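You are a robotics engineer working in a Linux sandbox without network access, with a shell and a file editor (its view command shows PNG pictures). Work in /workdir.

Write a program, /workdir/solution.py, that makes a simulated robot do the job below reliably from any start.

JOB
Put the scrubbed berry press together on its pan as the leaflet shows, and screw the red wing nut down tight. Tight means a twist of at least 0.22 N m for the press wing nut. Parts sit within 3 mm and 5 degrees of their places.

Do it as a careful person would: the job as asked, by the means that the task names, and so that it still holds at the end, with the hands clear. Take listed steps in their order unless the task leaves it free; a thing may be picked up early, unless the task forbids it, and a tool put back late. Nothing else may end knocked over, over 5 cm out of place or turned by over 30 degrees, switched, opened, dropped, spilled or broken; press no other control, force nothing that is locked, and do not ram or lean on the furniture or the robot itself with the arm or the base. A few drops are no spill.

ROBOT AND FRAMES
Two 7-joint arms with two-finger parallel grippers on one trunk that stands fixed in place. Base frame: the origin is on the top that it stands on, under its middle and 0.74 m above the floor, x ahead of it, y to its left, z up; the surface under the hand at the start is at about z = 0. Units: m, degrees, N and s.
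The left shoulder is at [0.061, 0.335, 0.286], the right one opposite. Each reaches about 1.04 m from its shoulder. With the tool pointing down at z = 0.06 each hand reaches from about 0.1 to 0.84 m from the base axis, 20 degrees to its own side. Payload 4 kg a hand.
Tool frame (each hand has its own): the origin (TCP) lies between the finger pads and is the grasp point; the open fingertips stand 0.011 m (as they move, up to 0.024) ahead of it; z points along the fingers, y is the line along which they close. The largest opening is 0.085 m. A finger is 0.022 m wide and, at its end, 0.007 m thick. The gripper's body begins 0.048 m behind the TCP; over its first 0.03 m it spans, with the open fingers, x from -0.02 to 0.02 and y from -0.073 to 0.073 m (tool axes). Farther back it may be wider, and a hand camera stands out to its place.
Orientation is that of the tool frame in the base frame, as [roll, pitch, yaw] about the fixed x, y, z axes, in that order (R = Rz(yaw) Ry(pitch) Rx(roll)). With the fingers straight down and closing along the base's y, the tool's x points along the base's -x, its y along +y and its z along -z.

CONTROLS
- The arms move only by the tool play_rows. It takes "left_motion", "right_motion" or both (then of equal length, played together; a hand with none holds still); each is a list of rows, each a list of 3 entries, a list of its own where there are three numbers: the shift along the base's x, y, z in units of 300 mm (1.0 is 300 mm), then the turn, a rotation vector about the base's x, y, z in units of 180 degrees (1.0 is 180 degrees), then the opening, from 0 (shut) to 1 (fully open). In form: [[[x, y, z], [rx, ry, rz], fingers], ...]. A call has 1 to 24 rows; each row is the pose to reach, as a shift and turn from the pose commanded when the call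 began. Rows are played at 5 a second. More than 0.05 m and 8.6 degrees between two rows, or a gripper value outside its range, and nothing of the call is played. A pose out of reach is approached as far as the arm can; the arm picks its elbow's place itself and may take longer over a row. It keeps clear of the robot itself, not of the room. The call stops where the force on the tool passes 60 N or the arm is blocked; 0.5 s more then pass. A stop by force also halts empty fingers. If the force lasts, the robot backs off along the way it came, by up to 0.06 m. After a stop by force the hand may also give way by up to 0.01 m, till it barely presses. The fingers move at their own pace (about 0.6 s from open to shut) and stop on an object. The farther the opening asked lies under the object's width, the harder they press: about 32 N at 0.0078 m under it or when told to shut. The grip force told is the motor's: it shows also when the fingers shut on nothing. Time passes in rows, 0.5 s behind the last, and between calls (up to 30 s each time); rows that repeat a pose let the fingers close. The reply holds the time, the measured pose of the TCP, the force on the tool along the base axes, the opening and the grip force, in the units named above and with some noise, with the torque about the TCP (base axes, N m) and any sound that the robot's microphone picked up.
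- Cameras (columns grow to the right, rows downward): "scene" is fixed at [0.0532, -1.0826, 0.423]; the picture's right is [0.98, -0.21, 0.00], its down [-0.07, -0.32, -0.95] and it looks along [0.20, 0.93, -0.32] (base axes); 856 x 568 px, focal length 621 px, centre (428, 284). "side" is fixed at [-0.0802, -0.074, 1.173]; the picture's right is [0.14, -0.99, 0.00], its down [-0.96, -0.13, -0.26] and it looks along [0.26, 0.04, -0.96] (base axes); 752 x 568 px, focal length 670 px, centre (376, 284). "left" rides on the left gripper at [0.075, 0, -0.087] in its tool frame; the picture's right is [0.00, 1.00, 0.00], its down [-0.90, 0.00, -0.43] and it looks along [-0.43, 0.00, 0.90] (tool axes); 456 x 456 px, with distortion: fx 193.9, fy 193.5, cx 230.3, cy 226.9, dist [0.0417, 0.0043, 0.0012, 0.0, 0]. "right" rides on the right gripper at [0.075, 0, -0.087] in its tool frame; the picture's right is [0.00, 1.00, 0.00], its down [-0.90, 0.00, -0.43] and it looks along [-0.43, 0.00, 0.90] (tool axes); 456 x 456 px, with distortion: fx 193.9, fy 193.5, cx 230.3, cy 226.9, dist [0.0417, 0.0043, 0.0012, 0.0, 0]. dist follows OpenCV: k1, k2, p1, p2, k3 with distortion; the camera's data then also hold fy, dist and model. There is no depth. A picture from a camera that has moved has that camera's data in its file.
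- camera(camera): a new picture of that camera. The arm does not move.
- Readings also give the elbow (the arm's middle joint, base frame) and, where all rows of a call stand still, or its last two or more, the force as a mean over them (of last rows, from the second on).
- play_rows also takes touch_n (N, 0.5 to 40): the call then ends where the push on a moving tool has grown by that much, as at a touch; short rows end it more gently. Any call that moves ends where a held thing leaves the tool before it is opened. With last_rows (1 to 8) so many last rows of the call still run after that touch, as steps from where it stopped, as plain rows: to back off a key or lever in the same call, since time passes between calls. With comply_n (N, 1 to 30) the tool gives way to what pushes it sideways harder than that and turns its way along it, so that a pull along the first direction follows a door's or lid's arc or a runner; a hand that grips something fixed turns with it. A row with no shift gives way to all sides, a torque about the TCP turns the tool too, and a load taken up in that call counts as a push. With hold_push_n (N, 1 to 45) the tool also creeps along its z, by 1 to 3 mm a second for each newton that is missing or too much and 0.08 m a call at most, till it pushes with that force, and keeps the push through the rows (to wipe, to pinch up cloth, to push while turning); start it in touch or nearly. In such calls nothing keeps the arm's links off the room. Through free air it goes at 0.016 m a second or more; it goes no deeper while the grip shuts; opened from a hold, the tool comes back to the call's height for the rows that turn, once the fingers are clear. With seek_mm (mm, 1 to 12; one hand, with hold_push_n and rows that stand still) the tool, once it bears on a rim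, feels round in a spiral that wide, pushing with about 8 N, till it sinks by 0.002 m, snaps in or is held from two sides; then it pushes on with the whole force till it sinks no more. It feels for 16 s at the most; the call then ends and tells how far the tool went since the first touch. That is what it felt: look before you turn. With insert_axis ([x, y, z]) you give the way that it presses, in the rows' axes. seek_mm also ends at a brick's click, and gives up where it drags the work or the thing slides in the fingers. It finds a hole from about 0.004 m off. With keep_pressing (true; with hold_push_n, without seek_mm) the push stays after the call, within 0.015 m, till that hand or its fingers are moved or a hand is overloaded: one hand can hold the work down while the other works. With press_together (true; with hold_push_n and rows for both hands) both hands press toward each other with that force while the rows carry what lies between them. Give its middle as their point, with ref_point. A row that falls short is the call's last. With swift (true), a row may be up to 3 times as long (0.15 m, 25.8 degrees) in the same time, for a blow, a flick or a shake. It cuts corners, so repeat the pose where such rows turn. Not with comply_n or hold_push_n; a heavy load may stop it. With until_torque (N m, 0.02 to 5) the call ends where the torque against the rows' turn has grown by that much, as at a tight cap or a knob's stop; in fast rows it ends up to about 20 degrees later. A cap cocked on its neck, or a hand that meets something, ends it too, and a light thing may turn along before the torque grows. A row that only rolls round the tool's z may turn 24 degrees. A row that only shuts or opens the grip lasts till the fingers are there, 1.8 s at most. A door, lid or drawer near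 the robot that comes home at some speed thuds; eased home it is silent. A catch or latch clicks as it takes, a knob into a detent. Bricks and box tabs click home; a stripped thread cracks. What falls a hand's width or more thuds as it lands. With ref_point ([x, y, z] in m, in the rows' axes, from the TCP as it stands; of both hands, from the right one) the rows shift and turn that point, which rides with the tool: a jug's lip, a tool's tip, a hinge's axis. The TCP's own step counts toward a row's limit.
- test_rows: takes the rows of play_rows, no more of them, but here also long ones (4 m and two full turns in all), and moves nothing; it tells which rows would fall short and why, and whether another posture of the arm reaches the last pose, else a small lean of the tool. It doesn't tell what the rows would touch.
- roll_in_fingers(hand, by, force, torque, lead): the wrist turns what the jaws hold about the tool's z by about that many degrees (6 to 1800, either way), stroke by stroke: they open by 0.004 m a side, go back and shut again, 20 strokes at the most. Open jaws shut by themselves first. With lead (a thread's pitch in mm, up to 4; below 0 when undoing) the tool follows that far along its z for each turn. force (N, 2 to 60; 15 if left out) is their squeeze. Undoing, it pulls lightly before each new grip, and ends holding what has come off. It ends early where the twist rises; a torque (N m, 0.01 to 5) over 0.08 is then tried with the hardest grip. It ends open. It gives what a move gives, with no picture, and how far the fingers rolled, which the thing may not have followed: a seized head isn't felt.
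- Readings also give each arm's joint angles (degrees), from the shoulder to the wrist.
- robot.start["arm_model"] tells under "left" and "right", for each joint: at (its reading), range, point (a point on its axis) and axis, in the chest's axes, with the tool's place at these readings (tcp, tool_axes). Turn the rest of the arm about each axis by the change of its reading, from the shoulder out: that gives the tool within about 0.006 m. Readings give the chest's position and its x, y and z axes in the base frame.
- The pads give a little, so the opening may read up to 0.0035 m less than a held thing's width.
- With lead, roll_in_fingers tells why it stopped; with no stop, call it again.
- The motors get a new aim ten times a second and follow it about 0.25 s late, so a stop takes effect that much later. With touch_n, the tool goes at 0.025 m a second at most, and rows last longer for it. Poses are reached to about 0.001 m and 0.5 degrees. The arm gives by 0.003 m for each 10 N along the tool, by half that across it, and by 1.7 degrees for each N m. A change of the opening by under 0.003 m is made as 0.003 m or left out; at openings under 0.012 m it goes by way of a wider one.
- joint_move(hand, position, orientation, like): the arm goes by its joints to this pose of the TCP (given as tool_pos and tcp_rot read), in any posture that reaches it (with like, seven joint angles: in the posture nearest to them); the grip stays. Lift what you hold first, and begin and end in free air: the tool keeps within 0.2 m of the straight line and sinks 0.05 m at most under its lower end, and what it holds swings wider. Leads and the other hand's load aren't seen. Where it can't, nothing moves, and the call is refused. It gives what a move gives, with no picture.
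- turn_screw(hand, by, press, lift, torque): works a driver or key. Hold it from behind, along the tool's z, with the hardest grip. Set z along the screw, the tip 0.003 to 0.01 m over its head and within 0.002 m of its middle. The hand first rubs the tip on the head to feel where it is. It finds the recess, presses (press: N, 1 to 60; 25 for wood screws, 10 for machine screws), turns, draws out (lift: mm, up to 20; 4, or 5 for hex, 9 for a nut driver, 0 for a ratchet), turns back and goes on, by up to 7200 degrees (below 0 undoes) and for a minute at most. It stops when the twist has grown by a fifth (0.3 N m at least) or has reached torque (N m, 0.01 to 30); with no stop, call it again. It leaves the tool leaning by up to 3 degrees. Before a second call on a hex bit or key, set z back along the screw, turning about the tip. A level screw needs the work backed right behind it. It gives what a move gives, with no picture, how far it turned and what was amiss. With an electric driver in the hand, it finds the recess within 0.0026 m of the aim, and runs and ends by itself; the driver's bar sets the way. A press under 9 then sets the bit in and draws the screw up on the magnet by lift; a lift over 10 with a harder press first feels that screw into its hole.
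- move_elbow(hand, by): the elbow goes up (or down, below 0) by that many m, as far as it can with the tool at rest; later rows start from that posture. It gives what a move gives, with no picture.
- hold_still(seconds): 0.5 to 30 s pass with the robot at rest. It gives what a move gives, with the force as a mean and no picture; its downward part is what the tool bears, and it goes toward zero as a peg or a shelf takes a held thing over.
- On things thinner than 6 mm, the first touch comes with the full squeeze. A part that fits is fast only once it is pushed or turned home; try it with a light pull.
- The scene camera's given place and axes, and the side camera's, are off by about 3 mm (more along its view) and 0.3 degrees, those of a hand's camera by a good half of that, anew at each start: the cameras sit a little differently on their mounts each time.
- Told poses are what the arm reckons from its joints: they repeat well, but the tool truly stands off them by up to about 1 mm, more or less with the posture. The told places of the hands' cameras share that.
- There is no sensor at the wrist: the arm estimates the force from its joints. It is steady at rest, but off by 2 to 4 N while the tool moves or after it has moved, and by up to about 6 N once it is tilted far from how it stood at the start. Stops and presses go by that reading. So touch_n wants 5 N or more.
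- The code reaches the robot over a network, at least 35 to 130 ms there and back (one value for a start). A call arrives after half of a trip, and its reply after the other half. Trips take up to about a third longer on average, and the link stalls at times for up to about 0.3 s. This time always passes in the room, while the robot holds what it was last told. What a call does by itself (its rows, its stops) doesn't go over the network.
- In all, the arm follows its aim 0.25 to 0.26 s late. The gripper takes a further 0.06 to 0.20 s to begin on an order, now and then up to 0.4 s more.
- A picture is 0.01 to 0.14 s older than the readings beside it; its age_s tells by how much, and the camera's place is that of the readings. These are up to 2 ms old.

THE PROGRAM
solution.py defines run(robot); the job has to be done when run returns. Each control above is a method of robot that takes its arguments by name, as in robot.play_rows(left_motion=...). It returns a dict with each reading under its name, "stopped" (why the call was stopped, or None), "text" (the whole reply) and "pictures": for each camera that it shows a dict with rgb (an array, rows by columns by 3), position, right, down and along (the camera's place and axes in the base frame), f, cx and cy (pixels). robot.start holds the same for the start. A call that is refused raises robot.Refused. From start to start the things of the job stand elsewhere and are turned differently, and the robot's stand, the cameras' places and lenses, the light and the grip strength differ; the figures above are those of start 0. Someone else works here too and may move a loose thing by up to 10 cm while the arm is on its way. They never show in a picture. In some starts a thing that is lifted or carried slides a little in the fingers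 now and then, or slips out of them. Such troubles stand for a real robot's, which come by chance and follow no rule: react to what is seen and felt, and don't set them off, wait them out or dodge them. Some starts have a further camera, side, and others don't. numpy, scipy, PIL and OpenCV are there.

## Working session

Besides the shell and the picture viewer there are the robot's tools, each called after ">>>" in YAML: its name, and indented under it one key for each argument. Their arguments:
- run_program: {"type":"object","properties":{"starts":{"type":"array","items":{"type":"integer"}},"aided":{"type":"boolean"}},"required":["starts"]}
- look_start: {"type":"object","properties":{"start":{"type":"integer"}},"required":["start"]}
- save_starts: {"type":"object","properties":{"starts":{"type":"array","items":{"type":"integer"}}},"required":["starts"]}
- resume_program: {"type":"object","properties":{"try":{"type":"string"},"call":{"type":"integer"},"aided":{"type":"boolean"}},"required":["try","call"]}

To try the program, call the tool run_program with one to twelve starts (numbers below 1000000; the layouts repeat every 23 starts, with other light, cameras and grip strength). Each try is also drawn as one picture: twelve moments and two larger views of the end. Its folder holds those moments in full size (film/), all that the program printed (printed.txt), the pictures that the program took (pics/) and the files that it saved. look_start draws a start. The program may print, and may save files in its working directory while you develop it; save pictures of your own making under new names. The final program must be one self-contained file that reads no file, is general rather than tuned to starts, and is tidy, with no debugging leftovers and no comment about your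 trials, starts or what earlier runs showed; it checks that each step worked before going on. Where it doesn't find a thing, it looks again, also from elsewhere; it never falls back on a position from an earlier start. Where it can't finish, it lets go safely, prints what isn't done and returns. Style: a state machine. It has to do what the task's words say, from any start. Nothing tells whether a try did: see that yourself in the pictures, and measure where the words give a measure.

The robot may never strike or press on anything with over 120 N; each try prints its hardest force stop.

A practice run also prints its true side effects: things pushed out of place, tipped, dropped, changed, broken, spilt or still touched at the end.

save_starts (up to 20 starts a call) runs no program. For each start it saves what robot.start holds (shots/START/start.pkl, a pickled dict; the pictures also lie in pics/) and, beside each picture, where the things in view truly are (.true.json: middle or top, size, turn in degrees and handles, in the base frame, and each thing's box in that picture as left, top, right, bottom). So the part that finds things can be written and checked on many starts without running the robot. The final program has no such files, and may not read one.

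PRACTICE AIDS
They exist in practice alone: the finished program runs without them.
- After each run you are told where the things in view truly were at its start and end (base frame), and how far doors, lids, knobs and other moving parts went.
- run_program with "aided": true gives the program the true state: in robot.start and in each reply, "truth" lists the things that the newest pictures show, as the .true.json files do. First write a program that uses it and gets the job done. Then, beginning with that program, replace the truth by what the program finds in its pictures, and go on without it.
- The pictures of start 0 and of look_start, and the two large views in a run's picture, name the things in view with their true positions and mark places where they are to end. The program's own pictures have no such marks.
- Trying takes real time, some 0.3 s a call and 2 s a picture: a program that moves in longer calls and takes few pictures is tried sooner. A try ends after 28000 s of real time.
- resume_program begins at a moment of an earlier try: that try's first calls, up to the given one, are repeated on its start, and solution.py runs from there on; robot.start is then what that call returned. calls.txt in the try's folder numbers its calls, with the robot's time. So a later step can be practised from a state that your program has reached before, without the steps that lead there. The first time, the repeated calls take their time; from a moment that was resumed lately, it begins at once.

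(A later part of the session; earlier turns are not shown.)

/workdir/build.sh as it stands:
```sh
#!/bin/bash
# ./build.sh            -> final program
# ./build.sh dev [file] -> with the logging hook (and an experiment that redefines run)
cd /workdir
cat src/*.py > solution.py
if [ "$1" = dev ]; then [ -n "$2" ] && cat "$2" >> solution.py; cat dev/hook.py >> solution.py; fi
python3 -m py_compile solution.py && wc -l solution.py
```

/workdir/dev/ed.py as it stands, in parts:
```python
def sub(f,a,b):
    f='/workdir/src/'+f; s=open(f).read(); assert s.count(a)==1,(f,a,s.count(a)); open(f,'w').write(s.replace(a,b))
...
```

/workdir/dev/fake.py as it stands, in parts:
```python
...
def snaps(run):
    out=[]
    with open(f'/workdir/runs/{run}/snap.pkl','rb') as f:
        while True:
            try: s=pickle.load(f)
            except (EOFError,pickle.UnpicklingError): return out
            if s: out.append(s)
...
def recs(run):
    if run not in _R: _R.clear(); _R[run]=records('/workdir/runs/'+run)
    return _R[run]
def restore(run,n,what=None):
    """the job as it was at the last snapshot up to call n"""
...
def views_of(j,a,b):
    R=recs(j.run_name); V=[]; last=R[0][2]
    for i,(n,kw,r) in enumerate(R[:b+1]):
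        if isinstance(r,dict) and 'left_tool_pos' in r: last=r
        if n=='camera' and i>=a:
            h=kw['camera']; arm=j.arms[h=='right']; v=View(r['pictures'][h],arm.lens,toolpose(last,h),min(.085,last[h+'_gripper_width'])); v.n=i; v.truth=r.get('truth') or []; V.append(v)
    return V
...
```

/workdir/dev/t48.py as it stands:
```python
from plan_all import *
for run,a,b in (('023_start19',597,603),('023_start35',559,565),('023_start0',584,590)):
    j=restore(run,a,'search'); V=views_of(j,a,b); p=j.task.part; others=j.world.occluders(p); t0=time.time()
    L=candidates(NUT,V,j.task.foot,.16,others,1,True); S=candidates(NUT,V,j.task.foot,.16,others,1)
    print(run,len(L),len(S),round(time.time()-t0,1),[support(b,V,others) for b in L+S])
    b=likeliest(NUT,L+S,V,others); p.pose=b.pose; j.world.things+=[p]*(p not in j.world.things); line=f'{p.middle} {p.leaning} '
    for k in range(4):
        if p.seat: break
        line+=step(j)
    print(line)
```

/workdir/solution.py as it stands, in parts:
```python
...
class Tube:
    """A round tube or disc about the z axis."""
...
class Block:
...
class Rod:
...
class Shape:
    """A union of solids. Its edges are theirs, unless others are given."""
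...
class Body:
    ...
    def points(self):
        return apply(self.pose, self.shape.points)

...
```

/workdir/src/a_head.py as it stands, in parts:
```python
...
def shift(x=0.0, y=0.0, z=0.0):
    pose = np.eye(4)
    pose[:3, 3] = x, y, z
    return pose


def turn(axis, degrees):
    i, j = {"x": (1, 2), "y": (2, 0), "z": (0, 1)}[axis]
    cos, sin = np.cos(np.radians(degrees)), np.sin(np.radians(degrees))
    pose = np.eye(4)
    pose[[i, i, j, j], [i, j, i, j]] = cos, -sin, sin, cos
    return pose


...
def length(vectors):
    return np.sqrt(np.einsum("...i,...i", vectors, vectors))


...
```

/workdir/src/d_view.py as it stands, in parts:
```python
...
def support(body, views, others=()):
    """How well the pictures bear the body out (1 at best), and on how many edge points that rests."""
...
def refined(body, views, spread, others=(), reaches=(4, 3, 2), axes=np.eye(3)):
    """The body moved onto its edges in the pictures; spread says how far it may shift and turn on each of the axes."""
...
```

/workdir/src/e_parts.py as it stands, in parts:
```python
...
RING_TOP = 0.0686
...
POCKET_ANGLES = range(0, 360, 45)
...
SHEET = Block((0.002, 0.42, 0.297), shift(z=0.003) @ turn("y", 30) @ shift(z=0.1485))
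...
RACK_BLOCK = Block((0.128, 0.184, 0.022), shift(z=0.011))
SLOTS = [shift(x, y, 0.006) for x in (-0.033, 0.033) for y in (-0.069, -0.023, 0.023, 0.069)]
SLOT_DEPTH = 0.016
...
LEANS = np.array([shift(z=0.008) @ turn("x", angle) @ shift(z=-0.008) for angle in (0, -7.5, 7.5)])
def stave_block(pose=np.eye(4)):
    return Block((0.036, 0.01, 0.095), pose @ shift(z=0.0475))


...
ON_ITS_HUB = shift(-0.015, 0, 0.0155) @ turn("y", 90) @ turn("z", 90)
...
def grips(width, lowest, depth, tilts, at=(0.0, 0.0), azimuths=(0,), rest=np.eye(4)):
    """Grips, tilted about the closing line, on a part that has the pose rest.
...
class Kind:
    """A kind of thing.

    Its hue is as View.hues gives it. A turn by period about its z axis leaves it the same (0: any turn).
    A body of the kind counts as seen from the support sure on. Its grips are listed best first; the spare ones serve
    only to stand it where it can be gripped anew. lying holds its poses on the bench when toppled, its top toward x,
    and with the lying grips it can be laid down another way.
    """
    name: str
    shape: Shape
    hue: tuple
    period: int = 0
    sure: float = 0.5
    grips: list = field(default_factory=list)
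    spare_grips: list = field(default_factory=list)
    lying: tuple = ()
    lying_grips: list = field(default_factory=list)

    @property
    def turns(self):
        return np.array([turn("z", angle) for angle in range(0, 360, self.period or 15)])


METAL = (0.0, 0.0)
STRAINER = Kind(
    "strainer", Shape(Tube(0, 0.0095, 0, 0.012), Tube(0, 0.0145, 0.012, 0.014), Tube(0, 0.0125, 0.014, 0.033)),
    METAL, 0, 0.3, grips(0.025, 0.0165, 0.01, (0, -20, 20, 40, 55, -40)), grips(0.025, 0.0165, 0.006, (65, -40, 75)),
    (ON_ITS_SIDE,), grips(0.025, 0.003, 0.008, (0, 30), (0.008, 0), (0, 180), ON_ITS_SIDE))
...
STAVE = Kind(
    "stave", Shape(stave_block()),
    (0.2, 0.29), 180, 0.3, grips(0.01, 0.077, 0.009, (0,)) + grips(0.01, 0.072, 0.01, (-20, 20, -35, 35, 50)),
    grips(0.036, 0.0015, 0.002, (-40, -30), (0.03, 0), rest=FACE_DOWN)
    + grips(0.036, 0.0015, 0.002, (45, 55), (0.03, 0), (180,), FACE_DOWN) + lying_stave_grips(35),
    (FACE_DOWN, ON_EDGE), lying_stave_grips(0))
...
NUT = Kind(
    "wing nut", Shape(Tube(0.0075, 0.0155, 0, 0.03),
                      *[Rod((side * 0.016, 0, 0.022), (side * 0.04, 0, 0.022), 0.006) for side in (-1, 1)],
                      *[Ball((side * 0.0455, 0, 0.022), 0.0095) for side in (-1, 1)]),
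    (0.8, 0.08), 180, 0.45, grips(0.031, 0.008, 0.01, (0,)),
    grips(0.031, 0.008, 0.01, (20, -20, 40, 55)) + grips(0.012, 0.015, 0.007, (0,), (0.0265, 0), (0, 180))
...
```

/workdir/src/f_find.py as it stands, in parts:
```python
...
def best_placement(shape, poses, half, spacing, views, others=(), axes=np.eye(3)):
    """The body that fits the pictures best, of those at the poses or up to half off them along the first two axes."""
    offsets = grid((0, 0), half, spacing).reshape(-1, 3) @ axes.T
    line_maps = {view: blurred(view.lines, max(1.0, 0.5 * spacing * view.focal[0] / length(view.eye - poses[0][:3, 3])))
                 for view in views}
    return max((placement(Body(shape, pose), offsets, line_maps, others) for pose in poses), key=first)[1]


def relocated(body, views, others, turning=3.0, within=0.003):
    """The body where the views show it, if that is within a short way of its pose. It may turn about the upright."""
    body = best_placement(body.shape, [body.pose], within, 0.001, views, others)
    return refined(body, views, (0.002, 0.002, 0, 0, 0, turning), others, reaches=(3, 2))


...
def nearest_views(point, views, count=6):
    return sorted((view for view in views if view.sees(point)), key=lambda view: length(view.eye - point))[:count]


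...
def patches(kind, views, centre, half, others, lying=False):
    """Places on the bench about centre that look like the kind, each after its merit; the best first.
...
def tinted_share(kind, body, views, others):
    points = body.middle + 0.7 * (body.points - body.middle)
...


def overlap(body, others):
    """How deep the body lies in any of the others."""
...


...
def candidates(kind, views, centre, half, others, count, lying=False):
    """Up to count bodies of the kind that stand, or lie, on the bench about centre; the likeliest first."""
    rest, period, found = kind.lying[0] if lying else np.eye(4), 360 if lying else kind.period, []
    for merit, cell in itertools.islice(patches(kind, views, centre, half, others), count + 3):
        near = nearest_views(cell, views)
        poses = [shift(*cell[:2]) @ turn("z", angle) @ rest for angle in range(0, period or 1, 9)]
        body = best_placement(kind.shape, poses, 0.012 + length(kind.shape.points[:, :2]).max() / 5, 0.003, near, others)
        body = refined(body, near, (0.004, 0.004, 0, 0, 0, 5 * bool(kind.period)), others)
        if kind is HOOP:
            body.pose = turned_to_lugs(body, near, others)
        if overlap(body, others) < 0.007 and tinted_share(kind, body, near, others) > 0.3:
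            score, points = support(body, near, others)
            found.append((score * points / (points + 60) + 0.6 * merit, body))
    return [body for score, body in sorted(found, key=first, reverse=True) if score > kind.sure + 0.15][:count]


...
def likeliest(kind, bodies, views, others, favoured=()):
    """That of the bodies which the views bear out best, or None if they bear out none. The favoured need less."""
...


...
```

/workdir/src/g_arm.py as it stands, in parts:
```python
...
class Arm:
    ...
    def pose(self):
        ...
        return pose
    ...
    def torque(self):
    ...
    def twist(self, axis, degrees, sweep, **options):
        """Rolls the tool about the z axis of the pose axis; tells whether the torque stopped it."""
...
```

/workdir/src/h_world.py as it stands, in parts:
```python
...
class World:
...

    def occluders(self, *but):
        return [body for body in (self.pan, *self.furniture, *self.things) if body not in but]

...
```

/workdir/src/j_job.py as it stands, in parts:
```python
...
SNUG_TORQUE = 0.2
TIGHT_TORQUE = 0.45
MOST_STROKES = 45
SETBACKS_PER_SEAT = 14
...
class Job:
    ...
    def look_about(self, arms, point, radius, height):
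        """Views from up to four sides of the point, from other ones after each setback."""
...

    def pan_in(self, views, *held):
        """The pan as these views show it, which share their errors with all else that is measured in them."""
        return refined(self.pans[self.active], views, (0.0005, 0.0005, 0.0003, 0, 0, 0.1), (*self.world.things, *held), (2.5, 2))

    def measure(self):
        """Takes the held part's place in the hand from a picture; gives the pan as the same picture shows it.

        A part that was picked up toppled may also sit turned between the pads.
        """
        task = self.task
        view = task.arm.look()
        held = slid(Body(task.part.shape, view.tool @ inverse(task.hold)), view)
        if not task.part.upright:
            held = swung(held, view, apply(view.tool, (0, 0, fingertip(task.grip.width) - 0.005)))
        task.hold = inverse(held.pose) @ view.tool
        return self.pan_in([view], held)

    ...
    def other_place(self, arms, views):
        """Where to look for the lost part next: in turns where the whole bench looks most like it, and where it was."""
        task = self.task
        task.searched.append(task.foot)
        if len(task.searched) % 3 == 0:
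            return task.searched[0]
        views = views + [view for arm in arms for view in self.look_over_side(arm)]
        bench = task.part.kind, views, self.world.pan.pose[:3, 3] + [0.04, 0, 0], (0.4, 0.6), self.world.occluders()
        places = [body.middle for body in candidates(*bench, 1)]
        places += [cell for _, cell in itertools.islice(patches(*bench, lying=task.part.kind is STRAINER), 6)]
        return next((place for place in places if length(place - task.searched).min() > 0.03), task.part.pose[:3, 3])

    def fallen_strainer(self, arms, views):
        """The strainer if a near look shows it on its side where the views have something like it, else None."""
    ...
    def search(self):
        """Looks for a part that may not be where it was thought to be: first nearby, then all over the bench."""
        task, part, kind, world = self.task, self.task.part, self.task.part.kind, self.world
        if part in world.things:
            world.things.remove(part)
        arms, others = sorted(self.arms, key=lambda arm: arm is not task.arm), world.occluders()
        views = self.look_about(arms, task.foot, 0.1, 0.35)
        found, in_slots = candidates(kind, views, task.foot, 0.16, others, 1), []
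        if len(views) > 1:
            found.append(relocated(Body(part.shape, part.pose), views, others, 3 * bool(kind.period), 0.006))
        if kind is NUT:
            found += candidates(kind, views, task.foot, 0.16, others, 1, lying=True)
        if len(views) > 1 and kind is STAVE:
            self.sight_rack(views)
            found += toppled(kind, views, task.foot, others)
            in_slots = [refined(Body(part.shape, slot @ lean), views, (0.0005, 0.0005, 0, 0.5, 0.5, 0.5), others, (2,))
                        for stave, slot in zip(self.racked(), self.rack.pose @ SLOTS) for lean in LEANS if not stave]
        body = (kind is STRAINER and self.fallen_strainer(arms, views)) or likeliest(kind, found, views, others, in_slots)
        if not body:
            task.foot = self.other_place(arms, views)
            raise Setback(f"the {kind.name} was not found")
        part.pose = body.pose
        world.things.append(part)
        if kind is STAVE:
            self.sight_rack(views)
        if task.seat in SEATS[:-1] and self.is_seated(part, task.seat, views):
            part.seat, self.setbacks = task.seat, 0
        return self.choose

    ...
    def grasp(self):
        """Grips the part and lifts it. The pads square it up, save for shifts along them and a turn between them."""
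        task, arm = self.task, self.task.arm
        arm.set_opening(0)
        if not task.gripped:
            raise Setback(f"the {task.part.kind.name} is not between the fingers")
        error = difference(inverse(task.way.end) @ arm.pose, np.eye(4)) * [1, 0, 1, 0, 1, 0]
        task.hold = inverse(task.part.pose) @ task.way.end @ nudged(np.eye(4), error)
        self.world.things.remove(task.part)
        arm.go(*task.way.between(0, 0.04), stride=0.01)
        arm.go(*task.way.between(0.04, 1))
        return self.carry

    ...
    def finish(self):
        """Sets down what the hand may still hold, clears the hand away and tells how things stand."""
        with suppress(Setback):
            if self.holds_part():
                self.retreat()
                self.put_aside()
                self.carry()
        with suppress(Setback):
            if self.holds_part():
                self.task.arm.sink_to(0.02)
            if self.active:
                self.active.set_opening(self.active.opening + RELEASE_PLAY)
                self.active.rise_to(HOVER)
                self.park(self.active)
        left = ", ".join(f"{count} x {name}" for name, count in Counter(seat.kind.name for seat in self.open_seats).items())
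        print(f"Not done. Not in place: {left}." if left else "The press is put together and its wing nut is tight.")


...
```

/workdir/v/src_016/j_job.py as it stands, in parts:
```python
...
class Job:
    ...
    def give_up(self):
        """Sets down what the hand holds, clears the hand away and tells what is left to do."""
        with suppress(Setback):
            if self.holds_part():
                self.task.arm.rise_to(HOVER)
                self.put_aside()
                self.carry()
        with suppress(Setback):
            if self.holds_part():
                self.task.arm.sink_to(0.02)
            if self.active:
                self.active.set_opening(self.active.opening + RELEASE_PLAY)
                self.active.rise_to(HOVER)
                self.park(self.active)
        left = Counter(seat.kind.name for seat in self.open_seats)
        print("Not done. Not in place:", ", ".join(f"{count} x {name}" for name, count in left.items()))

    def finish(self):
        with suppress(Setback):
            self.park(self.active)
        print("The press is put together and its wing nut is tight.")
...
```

```bash
cd /workdir/dev; cat > t60.py <<'EOF'
from plan_all import *
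for a,b in ((133,141),(234,244),(266,276)):
    j=restore('025_start0',a,'search'); V=views_of(j,a,b); p=j.task.part; others=j.world.occluders(p)
    print('foot',j.task.foot,[v.n for v in V])
    for merit,cell in itertools.islice(patches(NUT,V,j.task.foot,.16,others),3):
        near=nearest_views(cell,V)
        poses=[shift(*cell[:2])@turn('z',x)@ON_ITS_HUB for x in range(0,360,9)]
        body=best_placement(NUT.shape,poses,0.012+.011,.003,near,others); body=refined(body,near,(.004,.004,0,0,0,5),others)
        print(round(merit,2),cell,body.middle,'overlap',round(overlap(body,others),4),'tint',round(tinted_share(NUT,body,near,others),2),support(body,near,others))
    for q in j.parts:
        if q is not p and q.kind is not STAVE:
            o=j.world.occluders(q,p); near=nearest_views(q.middle,V)
            if not near: continue
            t0=time.time(); f=relocated(q,near,o,3*bool(q.kind.period),0.02)
            print('   ',q.kind.name,len(near),np.round(support(q,near,o),2),np.round(support(f,near,o),2),np.round((f.middle-q.middle)*1e3,1),round(time.time()-t0,2))
EOF
python3 t60.py
```

```text
foot [ 0.5401 -0.5391  0.0417] [135, 137, 139, 141]
0.1 [ 0.3801 -0.5031  0.0157] [ 0.3861 -0.5124  0.0155] overlap 0.0076 tint 0.73 (np.float64(0.699080822641778), 499)
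    press plate 2 [  0.8 396. ] [  0.8 395. ] [ 0.3 -0.6  0. ] 0.22
    spacer 3 [  0.83 354.  ] [  0.85 355.  ] [-0.6 -0.7  0. ] 0.19
    spacer 3 [  0.15 356.  ] [  0.85 361.  ] [ -0.8 -11.2   0. ] 0.21
    drain plate 3 [  0.72 286.  ] [  0.71 282.  ] [-0.8  0.5  0. ] 0.27
foot [ 0.54   -0.5389  0.0077] [238, 240, 242, 244]
0.09 [ 0.38   -0.4989  0.0157] [ 0.3859 -0.5124  0.0155] overlap 0.0075 tint 0.72 (np.float64(0.7153599072612415), 368)
    press plate 1 [  0.8 255. ] [  0.8 255. ] [ 0.  -0.8  0. ] 0.12
    spacer 3 [  0.85 363.  ] [  0.87 362.  ] [-0.8 -0.4  0. ] 0.2
    spacer 2 [  0.88 192.  ] [  0.88 192.  ] [-1.   0.1  0. ] 0.13
    spacer 3 [  0.12 378.  ] [  0.83 379.  ] [ -0.9 -11.    0. ] 0.18
    drain plate 2 [  0.77 293.  ] [  0.76 293.  ] [-0.7  0.6  0. ] 0.17
foot [ 0.54   -0.5389  0.0077] [270, 272, 274, 276]
0.1 [ 0.38   -0.4989  0.0157] [ 0.3859 -0.5123  0.0155] overlap 0.0074 tint 0.71 (np.float64(0.7268485288180816), 501)
    press plate 1 [  0.78 246.  ] [  0.77 245.  ] [-0.  -0.3  0. ] 0.1
    collar 1 [ 0.83 43.  ] [ 0.83 44.  ] [-0.7  0.6  0. ] 0.04
    spacer 4 [  0.85 397.  ] [  0.86 395.  ] [-0.8 -0.4  0. ] 0.21
    spacer 4 [  0.88 430.  ] [  0.89 428.  ] [-0.6 -0.2  0. ] 0.24
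    spacer 4 [  0.16 461.  ] [  0.86 456.  ] [ -1.  -10.8   0. ] 0.22
    drain plate 3 [  0.75 361.  ] [  0.74 360.  ] [-1.2  1.7  0. ] 0.25
```

```bash
cd /workdir/dev; cat ed.py; python3 - <<'EOF'
from ed import *
sub('j_job.py','''    def pan_in(self, views, *held):''','''    def sight_pushed(self, views):
        """Corrects the places of standing parts that the views show a short way off: a falling part may push them."""
        for part in self.parts:
            near, others = nearest_views(part.middle, views), self.world.occluders(part)
            loose = part in self.world.things and not part.seat and part.upright and part.kind not in (STAVE, STRAINER)
            if loose and len(near) > 1 and support(part, near, others)[0] < part.kind.sure - 0.1:
                found = relocated(part, near, others, turning=3 * bool(part.kind.period), within=0.03)
                if support(found, near, others)[0] > part.kind.sure + 0.1:
                    part.pose = found.pose

    def pan_in(self, views, *held):''')
sub('j_job.py','''        views = self.look_about(arms, task.foot, 0.1, 0.35)
''','''        views = self.look_about(arms, task.foot, 0.1, 0.35)
        self.sight_pushed(views)
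''')
EOF
cd ..; ./build.sh; cd dev; cat > t61.py <<'EOF'
"""sight_pushed on all logged searches: what does it move?"""
from plan_all import *
import glob,os
for run in sys.argv[1:]:
    if not os.path.exists(f'/workdir/runs/{run}/log.pkl') or not os.path.exists(f'/workdir/runs/{run}/snap.pkl'): continue
    try: R=recs(run)
    except Exception as e: print(run,'unreadable'); continue
    S=[s for s in snaps(run) if s['what']=='search']; line=f'{run} {len(S)}: '
    for s in S[:8]:
        a=s['n']; cams=[i for i in range(a+1,min(a+16,len(R))) if R[i][0]=='camera'][:4]
        if len(cams)<2: continue
        j=restore(run,a,'search'); V=views_of(j,a+1,cams[-1]); p=j.task.part
        if p in j.world.things: j.world.things.remove(p)
        before=[q.pose.copy() for q in j.parts]; t0=time.time(); j.sight_pushed(V)
        for q,b in zip(j.parts,before):
            if not np.allclose(q.pose,b):
                T=[t for v in V for t in v.truth]; e=min([length(np.array(t['centre'])-q.middle) for t in T],default=9)
                line+=f'[@{a} {q.kind.name} moved {np.round((q.pose-b)[:2,3]*1e3)} err {e*1e3:.1f} {time.time()-t0:.1f}s] '
    print(line,flush=True)
EOF
timeout 560 python3 t61.py 025_start0 025_start12 025_start19 025_start35 025_start6 024_start0 024_start8 023_start0 023_start2 023_start19 023_start35 022_start3 022_start5 022_start9 022_start20; ls ../runs/025_start0; head -5 ../runs/025_start0/calls.txt; tail -3 ../runs/025_start0/calls.txt
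```

```text
def sub(f,a,b):
    f='/workdir/src/'+f; s=open(f).read(); assert s.count(a)==1,(f,a,s.count(a)); open(f,'w').write(s.replace(a,b))
def between(f,a,b,new):
    f='/workdir/src/'+f; s=open(f).read(); i=s.index(a); j=s.index(b,i) if b else len(s); open(f,'w').write(s[:i]+new+s[j:])
2061 solution.py
025_start0 13: [@132 spacer moved [ -1. -11.] err 0.5 0.4s] [@161 spacer moved [ -0. -11.] err 0.3 0.6s] [@192 spacer moved [ -1. -11.] err 0.4 0.4s] [@204 spacer moved [ -1. -11.] err 0.5 0.5s] 
025_start12 9: 
025_start19 8: 
025_start35 6: 
025_start6 6: 
024_start0 14: 
024_start8 0: 
023_start0 15: 
023_start2 13: 
023_start19 15: 
023_start35 14: 
022_start9 1: 
calls.txt
film
film.png
log.pkl
pics
printed.txt
snap.pkl
solution.py
1 2.9 s joint_move
2 5.0 s joint_move
3 8.0 s joint_move
4 8.0 s camera
5 11.1 s joint_move
351 733.1 s play_rows
352 735.4 s joint_move
353 737.5 s joint_move
```

```bash
cd /workdir/dev; python3 - <<'EOF'
from ed import *
sub('j_job.py','TIGHT_TORQUE = 0.45\n','TIGHT_TORQUE = 0.4\n')
sub('j_job.py','''        task = self.task
        task.torque = 0.0
        if task.arm.twist(task.part.pose, -70, 1, until_torque=TIGHT_TORQUE) and abs(task.arm.torque[2]) > 0.4:
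            task.torque = TIGHT_TORQUE
''','''        task, arm = self.task, self.task.arm
        task.torque = 0.0
        if arm.twist(task.part.pose, -70, 1, until_torque=TIGHT_TORQUE + 0.05) and abs(arm.torque[2]) > TIGHT_TORQUE:
            task.torque = abs(arm.torque[2])
''')
sub('j_job.py','''        left = ", ".join(f"{count} x {name}" for name, count in Counter(seat.kind.name for seat in self.open_seats).items())
        print(f"Not done. Not in place: {left}." if left else "The press is put together and its wing nut is tight.")
''','''        left = Counter(seat.kind.name for seat in self.open_seats)
        if left:
            print("Not done. Not in place: " + ", ".join(f"{count} x {name}" for name, count in left.items()) + ".")
        else:
            print(f"The press is put together. Its wing nut is down and took {self.task.torque:.2f} N m.")
''')
EOF
cd ..; ./build.sh; awk 'length>120 {print FILENAME":"FNR": "length": "$0}' src/*.py; cd dev; (timeout 570 python3 plan_all.py 0 1 2 3 4 5 6 7 8 9 10 11 > /tmp/pa1.txt 2>&1 &  timeout 570 python3 plan_all.py 12 13 14 15 16 17 18 19 20 21 22 > /tmp/pa2.txt 2>&1; wait); cat /tmp/pa1.txt /tmp/pa2.txt
```

```text
2064 solution.py
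src/e_parts.py:26: 121: LEAFLET = Shape(SHEET, Block((0.19, 0.42, 0.002), shift(0.1, 0, 0.001)), Block((0.08, 0.3, 0.15), shift(0.15, 0, 0.075)),
src/e_parts.py:29: 123: TRUNK = Shape(Tube(0, 0.052, 0, 0.047), Tube(0, 0.042, 0, 0.085), Block((0.19, 0.054, 0.024), shift(-0.016, 0.006, 0.091)),
src/e_parts.py:45: 122:     return Shape(RACK_BLOCK, *[Block((0.038, 0.012, 0), slot @ shift(z=SLOT_DEPTH)) if pose is None else stave_block(pose)
src/e_parts.py:129: 124:     [grip for angle in (45, 90, 135) for grip in grips(0.011, 0.004, 0.01, (0,), (0.0595, 0), (90, -90), turn("z", angle))])
src/e_parts.py:170: 121:          *[Seat(STAVE, turn("z", angle) @ shift(POCKET, 0, FLOOR) @ turn("z", 90), RING_TOP) for angle in POCKET_ANGLES],
src/f_find.py:43: 125:     poses = sorted((slot @ STAVE.turns[:, None] @ LEANS).reshape(-1, 4, 4), key=lambda pose: np.abs(pose - stave.pose).sum())
src/f_find.py:179: 121:         body = best_placement(kind.shape, poses, 0.012 + length(kind.shape.points[:, :2]).max() / 5, 0.003, near, others)
src/f_find.py:210: 124:     poses = [shift(*middle[:2]) @ turn("z", axis + flip + angle) @ rest for flip in (0, 180) for angle in range(-21, 22, 3)]
src/f_find.py:275: 121:     bodies = [refined(start, [view], (0.001, 0, 0.001, 0, 1.5, 0), reaches=(3, 2), axes=axes) for start in (body, found)]
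src/j_job.py:247: 125:         staves = [part for part in self.parts if part.kind is STAVE and part.pose[2, 2] > 0.98 and part in self.world.things]
src/j_job.py:293: 129:         return refined(self.pans[self.active], views, (0.0005, 0.0005, 0.0003, 0, 0, 0.1), (*self.world.things, *held), (2.5, 2))
src/j_job.py:365: 124:             found = candidates(kind, self.views, world.pan.pose[:3, 3] + [0.04, 0, 0], (0.4, 0.6), world.occluders(), count)
src/j_job.py:414: 122:         body = (kind is STRAINER and self.fallen_strainer(arms, views)) or likeliest(kind, found, views, others, in_slots)
0 str:0.7l0 dra:1.0l0 pre:1.0r0 spa:0.7r0 spa:0.7r0 spa:0.9r0 sta:0.7l0 sta:0.7l0 sta:0.6l1 sta:0.6l1 sta:0.7l1 sta:0.9l0 sta:0.7l1 sta:0.8l1 hoo:1.2r0 col:1.1l0  46
1 str:1.1l0 dra:1.1l0 pre:1.0r0 spa:0.6r0 spa:0.6r0 spa:0.9r0s sta:0.6r0 sta:0.6r0 sta:0.7r0 sta:0.6r0 sta:0.6r0 sta:0.6r0 sta:0.7r0 sta:0.9r0 hoo:0.9r2 col:0.6r1  43
2 str:1.3r1s dra:1.1r0 pre:0.9r0 spa:0.5r0 spa:0.6r0 spa:0.6r0 sta:0.8r1 sta:0.7r1 sta:0.6r2 sta:0.7l1 sta:0.6l0 sta:0.6l0 sta:0.8l1 sta:0.7l3 hoo:0.9l0 col:0.7l1  47
3 str:0.8r0 dra:1.2r3[ASIDE](10s) dra:0.9r0 pre:0.8r0 spa:0.6r0 spa:0.6r0 spa:0.8r1 sta:0.6r0 sta:0.6r1 sta:0.6r1 sta:0.6r0 sta:0.6r0 sta:0.7r0 sta:0.7r1 sta:0.6r1 hoo:1.0l2 col:0.6l0  56
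4 str:0.8r1 dra:1.1r0 pre:0.8r0 spa:0.5r0 spa:0.6r0 spa:0.8r0s sta:0.6r2 sta:0.6r2 sta:0.7r1 sta:0.6r2 sta:0.6l0 sta:0.6l0 sta:0.6l1 sta:0.6l1 hoo:1.4l0 col:0.7l0  45
5 str:0.7r0 dra:1.2r0 pre:0.8r0 spa:0.6r0 spa:0.7r0 spa:1.2r3s sta:0.7r1 sta:0.6r1 sta:0.6r1 sta:0.6l0 sta:0.6l0 sta:0.7l0 sta:0.7l1 sta:0.9l1 hoo:1.0l3 col:0.6l0  45
6 str:1.0l0 dra:1.0l2 pre:0.8l0 spa:0.7l0 spa:0.8l0 spa:1.3r1 sta:0.7r0 sta:0.7r0 sta:0.6r2 sta:1.0r0 sta:0.6r2 sta:0.8r1 sta:0.7r1 sta:1.2r3 hoo:1.1l0 col:0.7l1  45
7 str:0.8l0 dra:1.5r0 pre:0.9r0 spa:0.6r0 spa:0.6r0 spa:0.6r0 sta:0.6r0 sta:0.5r0 sta:0.6r0 sta:0.6r0 sta:0.6r0 sta:0.6r0 sta:0.7r0 sta:0.6r1 hoo:1.1l2 col:0.7l1  45
8 str:0.7l0 dra:1.5l3s[ASIDE](8s) dra:1.1l0 pre:0.9l0 spa:0.7l0 spa:0.9l0 spa:0.7r0 sta:0.7r0 sta:0.6r0 sta:0.6r0 sta:0.7r0 sta:0.7r1 sta:0.9r1 sta:0.7r2 sta:1.3r1 hoo:1.0l0 col:0.6l1  51
9 str:1.0l2s dra:1.0l0 pre:0.9l0 spa:0.7l1 spa:0.7r0 spa:0.7r0 sta:0.5r0 sta:0.5r0 sta:0.6r0 sta:0.6r0 sta:0.6r0 sta:0.5r0 sta:0.5r0 sta:0.6r0 hoo:1.0l0 col:1.1l0s  44
10 str:0.8l1 dra:1.4l2 pre:1.0r0 spa:0.5r0 spa:0.7r0 spa:0.8r0 sta:0.7r0 sta:0.5r0 sta:0.6r0 sta:0.6r0 sta:0.7r0 sta:0.7r0 sta:0.7r0 sta:0.8r0 hoo:1.1l0 col:0.8r0  44
11 str:0.7l0 dra:1.4r0 pre:0.7r0 spa:0.6r0 spa:0.7r0 spa:1.1l1 sta:0.7l0 sta:0.6l1 sta:0.7l1 sta:0.7l1 sta:0.9l0 sta:0.9l0 sta:0.6l1 sta:0.6l1 hoo:1.2l0 col:1.4l0  43
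12 str:0.7l0 dra:1.0l0 pre:0.9l0 spa:0.6l0 spa:0.7r0 spa:1.2r1s sta:0.6r0 sta:0.5r0 sta:0.6r0 sta:0.6r0 sta:0.7r0 sta:0.6r0 sta:0.7r0 sta:0.7r0 hoo:1.1l2 col:0.7r0  46
13 str:0.7r1 dra:1.3r0s pre:0.7r0 spa:0.5r0 spa:0.5r1 spa:0.7r0 sta:0.8r0 sta:0.7r0 sta:0.9r0s sta:1.0r0s sta:0.7r1 sta:0.6r1 sta:0.6r2 sta:0.6r2 hoo:1.5l0 col:0.6l1  46
14 str:0.8r0 dra:1.2r0 pre:0.8r0 spa:0.5r0 spa:0.6r0 spa:0.9l3 sta:0.7l1 sta:0.9l1 sta:0.7l3 sta:0.7l3 sta:0.8r0 sta:0.7r0 sta:0.9r1 sta:0.6r2 hoo:1.0l0 col:1.0l1s  44
15 str:0.7r0 dra:1.0r4[ASIDE](10s) dra:0.9r0 pre:1.0r0 spa:0.5r0 spa:0.6r0 spa:0.8r0 sta:0.7r0 sta:0.6r0 sta:0.6r0 sta:0.7r0 sta:0.8r0 sta:0.7r1 sta:0.7r1 sta:0.8r0 hoo:1.2l4 col:0.7l1  56
16 str:1.1l1s dra:1.0l0 pre:1.0l0 spa:0.6l0 spa:0.7l0 spa:1.0l3 sta:0.8l0 sta:0.7l1 sta:0.7l1 sta:0.8l1 sta:0.7r0 sta:0.7r0 sta:0.7r0 sta:0.8r0 hoo:1.1r2s col:0.7r0  45
17 str:0.8r0 dra:1.3r0s pre:1.0r0 spa:0.5r0 spa:0.6r0 spa:0.6r0 sta:0.8r1 sta:0.7r1 sta:0.7l0 sta:0.6l1 sta:0.7l0 sta:0.7l0 sta:0.8l1 sta:0.8l3 hoo:0.8l0 col:0.6l1  47
18 str:0.7l1 dra:1.4r4s[ASIDE] dra:1.3r2 pre:0.9r0 spa:0.6r0 spa:0.9r0 spa:0.7r0 sta:0.7r0 sta:0.6r0 sta:0.7r0 sta:0.6r1 sta:0.7r0 sta:0.6r1 sta:0.6r1 sta:0.9r0 hoo:0.9l0 col:0.7r0  54
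19 str:0.7r0 dra:1.0r0 pre:1.0r0 spa:0.5r0 spa:0.5r0 spa:0.8r1 sta:0.6r2 sta:0.9r1 sta:0.6r1 sta:0.8l1 sta:0.9l1 sta:1.1l1 sta:1.2l1 sta:1.3l3 hoo:1.0l0 col:0.6l1  41
20 str:0.9r1 dra:1.0r0 pre:0.9r0 spa:0.6r0 spa:0.5r0 spa:0.7r0 sta:0.6r2 sta:0.6r2 sta:0.6r2 sta:0.7r2 sta:0.8l0 sta:0.8l0 sta:0.8l1 sta:0.7l3 hoo:0.9l0 col:0.6l1  49
21 str:1.1r1s dra:1.1r0 pre:0.9r0 spa:0.6r0 spa:0.8r0 spa:0.9r1 sta:0.9r0 sta:0.7r1 sta:0.6r1 sta:0.7l0 sta:0.8l0 sta:0.8l0 sta:1.1l0 sta:0.8l3 hoo:0.8l0 col:0.6l1  45
22 str:0.8l0 dra:1.4l0 pre:0.9l0 spa:0.6l0 spa:0.7l0 spa:0.8r0 sta:0.6r0 sta:0.6r0 sta:0.7r0 sta:0.6r0 sta:0.6r0 sta:0.6r0 sta:0.6r0 sta:0.7r0 hoo:1.0l0 col:0.6l1  44
```

```bash
cd /workdir/dev; python3 - <<'EOF'
from ed import *
sub('e_parts.py','''LEAFLET = Shape(SHEET, Block((0.19, 0.42, 0.002), shift(0.1, 0, 0.001)), Block((0.08, 0.3, 0.15), shift(0.15, 0, 0.075)),
                edges=SHEET.rims)''','''LEAFLET = Shape(SHEET, Block((0.19, 0.42, 0.002), shift(0.1, 0, 0.001)),
                Block((0.08, 0.3, 0.15), shift(0.15, 0, 0.075)), edges=SHEET.rims)''')
sub('e_parts.py','''TRUNK = Shape(Tube(0, 0.052, 0, 0.047), Tube(0, 0.042, 0, 0.085), Block((0.19, 0.054, 0.024), shift(-0.016, 0.006, 0.091)),
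              Rod(''','''TRUNK = Shape(Tube(0, 0.052, 0, 0.047), Tube(0, 0.042, 0, 0.085),
              Block((0.19, 0.054, 0.024), shift(-0.016, 0.006, 0.091)),
              Rod(''')
sub('e_parts.py','''    return Shape(RACK_BLOCK, *[Block((0.038, 0.012, 0), slot @ shift(z=SLOT_DEPTH)) if pose is None else stave_block(pose)
                               for slot, pose in zip(SLOTS, staves)])''','''    mouths = [Block((0.038, 0.012, 0), slot @ shift(z=SLOT_DEPTH)) for slot in SLOTS]
    return Shape(RACK_BLOCK, *[mouth if pose is None else stave_block(pose) for mouth, pose in zip(mouths, staves)])''')
sub('e_parts.py','''    [grip for angle in (45, 90, 135) for grip in grips(0.011, 0.004, 0.01, (0,), (0.0595, 0), (90, -90), turn("z", angle))])''','''    [grip for angle in (45, 90, 135)
     for grip in grips(0.011, 0.004, 0.01, (0,), (0.0595, 0), (90, -90), turn("z", angle))])''')
sub('e_parts.py','''turn("z", 90), RING_TOP) for angle in POCKET_ANGLES],''','''turn("z", 90), RING_TOP)
           for angle in POCKET_ANGLES],''')
sub('f_find.py','''    poses = sorted((slot @ STAVE.turns[:, None] @ LEANS).reshape(-1, 4, 4), key=lambda pose: np.abs(pose - stave.pose).sum())''','''    poses = (slot @ STAVE.turns[:, None] @ LEANS).reshape(-1, 4, 4)
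    poses = sorted(poses, key=lambda pose: np.abs(pose - stave.pose).sum())''')
sub('f_find.py','''    for merit, cell in itertools.islice(patches(kind, views, centre, half, others), count + 3):
''','''    within = 0.012 + length(kind.shape.points[:, :2]).max() / 5
    for merit, cell in itertools.islice(patches(kind, views, centre, half, others), count + 3):
''')
sub('f_find.py','''poses, 0.012 + length(kind.shape.points[:, :2]).max() / 5, 0.003, near''','''poses, within, 0.003, near''')
sub('f_find.py','''@ rest for flip in (0, 180) for angle in range(-21, 22, 3)]''','''@ rest
             for flip in (0, 180) for angle in range(-21, 22, 3)]''')
sub('f_find.py','''reaches=(3, 2), axes=axes) for start in (body, found)]''','''reaches=(3, 2), axes=axes)
              for start in (body, found)]''')
sub('j_job.py','''        staves = [part for part in self.parts if part.kind is STAVE and part.pose[2, 2] > 0.98 and part in self.world.things]''','''        staves = [part for part in self.parts
                  if part.kind is STAVE and part.pose[2, 2] > 0.98 and part in self.world.things]''')
sub('j_job.py','''        return refined(self.pans[self.active], views, (0.0005, 0.0005, 0.0003, 0, 0, 0.1), (*self.world.things, *held), (2.5, 2))''','''        spread = 0.0005, 0.0005, 0.0003, 0, 0, 0.1
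        return refined(self.pans[self.active], views, spread, (*self.world.things, *held), reaches=(2.5, 2))''')
sub('j_job.py','''found = candidates(kind, self.views, world.pan.pose[:3, 3] + [0.04, 0, 0], (0.4, 0.6), world.occluders(), count)''','''found = candidates(kind, self.views, *world.bench, world.occluders(), count)''')
sub('j_job.py','''        bench = task.part.kind, views, self.world.pan.pose[:3, 3] + [0.04, 0, 0], (0.4, 0.6), self.world.occluders()
        places = [body.middle for body in candidates(*bench, 1)]
        places += [cell for _, cell in itertools.islice(patches(*bench, lying=task.part.kind is STRAINER), 6)]''','''        query = task.part.kind, views, *self.world.bench, self.world.occluders()
        places = [body.middle for body in candidates(*query, 1)]
        places += [cell for _, cell in itertools.islice(patches(*query, lying=task.part.kind is STRAINER), 6)]''')
sub('h_world.py','''    def occluders(self, *but):''','''    @property
    def bench(self):
        """The middle of the bench and half its sides."""
        return self.pan.pose[:3, 3] + [0.04, 0, 0], (0.4, 0.6)

    def occluders(self, *but):''')
sub('j_job.py','''        body = (kind is STRAINER and self.fallen_strainer(arms, views)) or likeliest(kind, found, views, others, in_slots)
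''','''        fallen = kind is STRAINER and self.fallen_strainer(arms, views)
        body = fallen or likeliest(kind, found, views, others, in_slots)
''')
EOF
cd ..; ./build.sh; awk 'length>120' solution.py | wc -l; python3 -m pyflakes solution.py 2>&1 | head; ./build.sh dev; cd dev; timeout 200 python3 t48.py
```

```text
2079 solution.py
0
python3.13: No module named pyflakes
2181 solution.py
023_start19 1 0 3.8 [(np.float64(0.7231975647547296), 461)]
[ 0.5298 -0.3862  0.0155] False win/90:0.5r11[ASIDE] win:0.6r0 
023_start35 1 0 4.0 [(np.float64(0.745990867051341), 606)]
[ 0.714  -0.22    0.0155] False win/90:0.9r17[LAY] win/90:0.6r10[ASIDE] win:1.1r0 
023_start0 1 0 4.1 [(np.float64(0.7073073826693209), 526)]
[ 0.5548 -0.4953  0.0155] False win/90:0.5r11[ASIDE] win:0.6r0 
```

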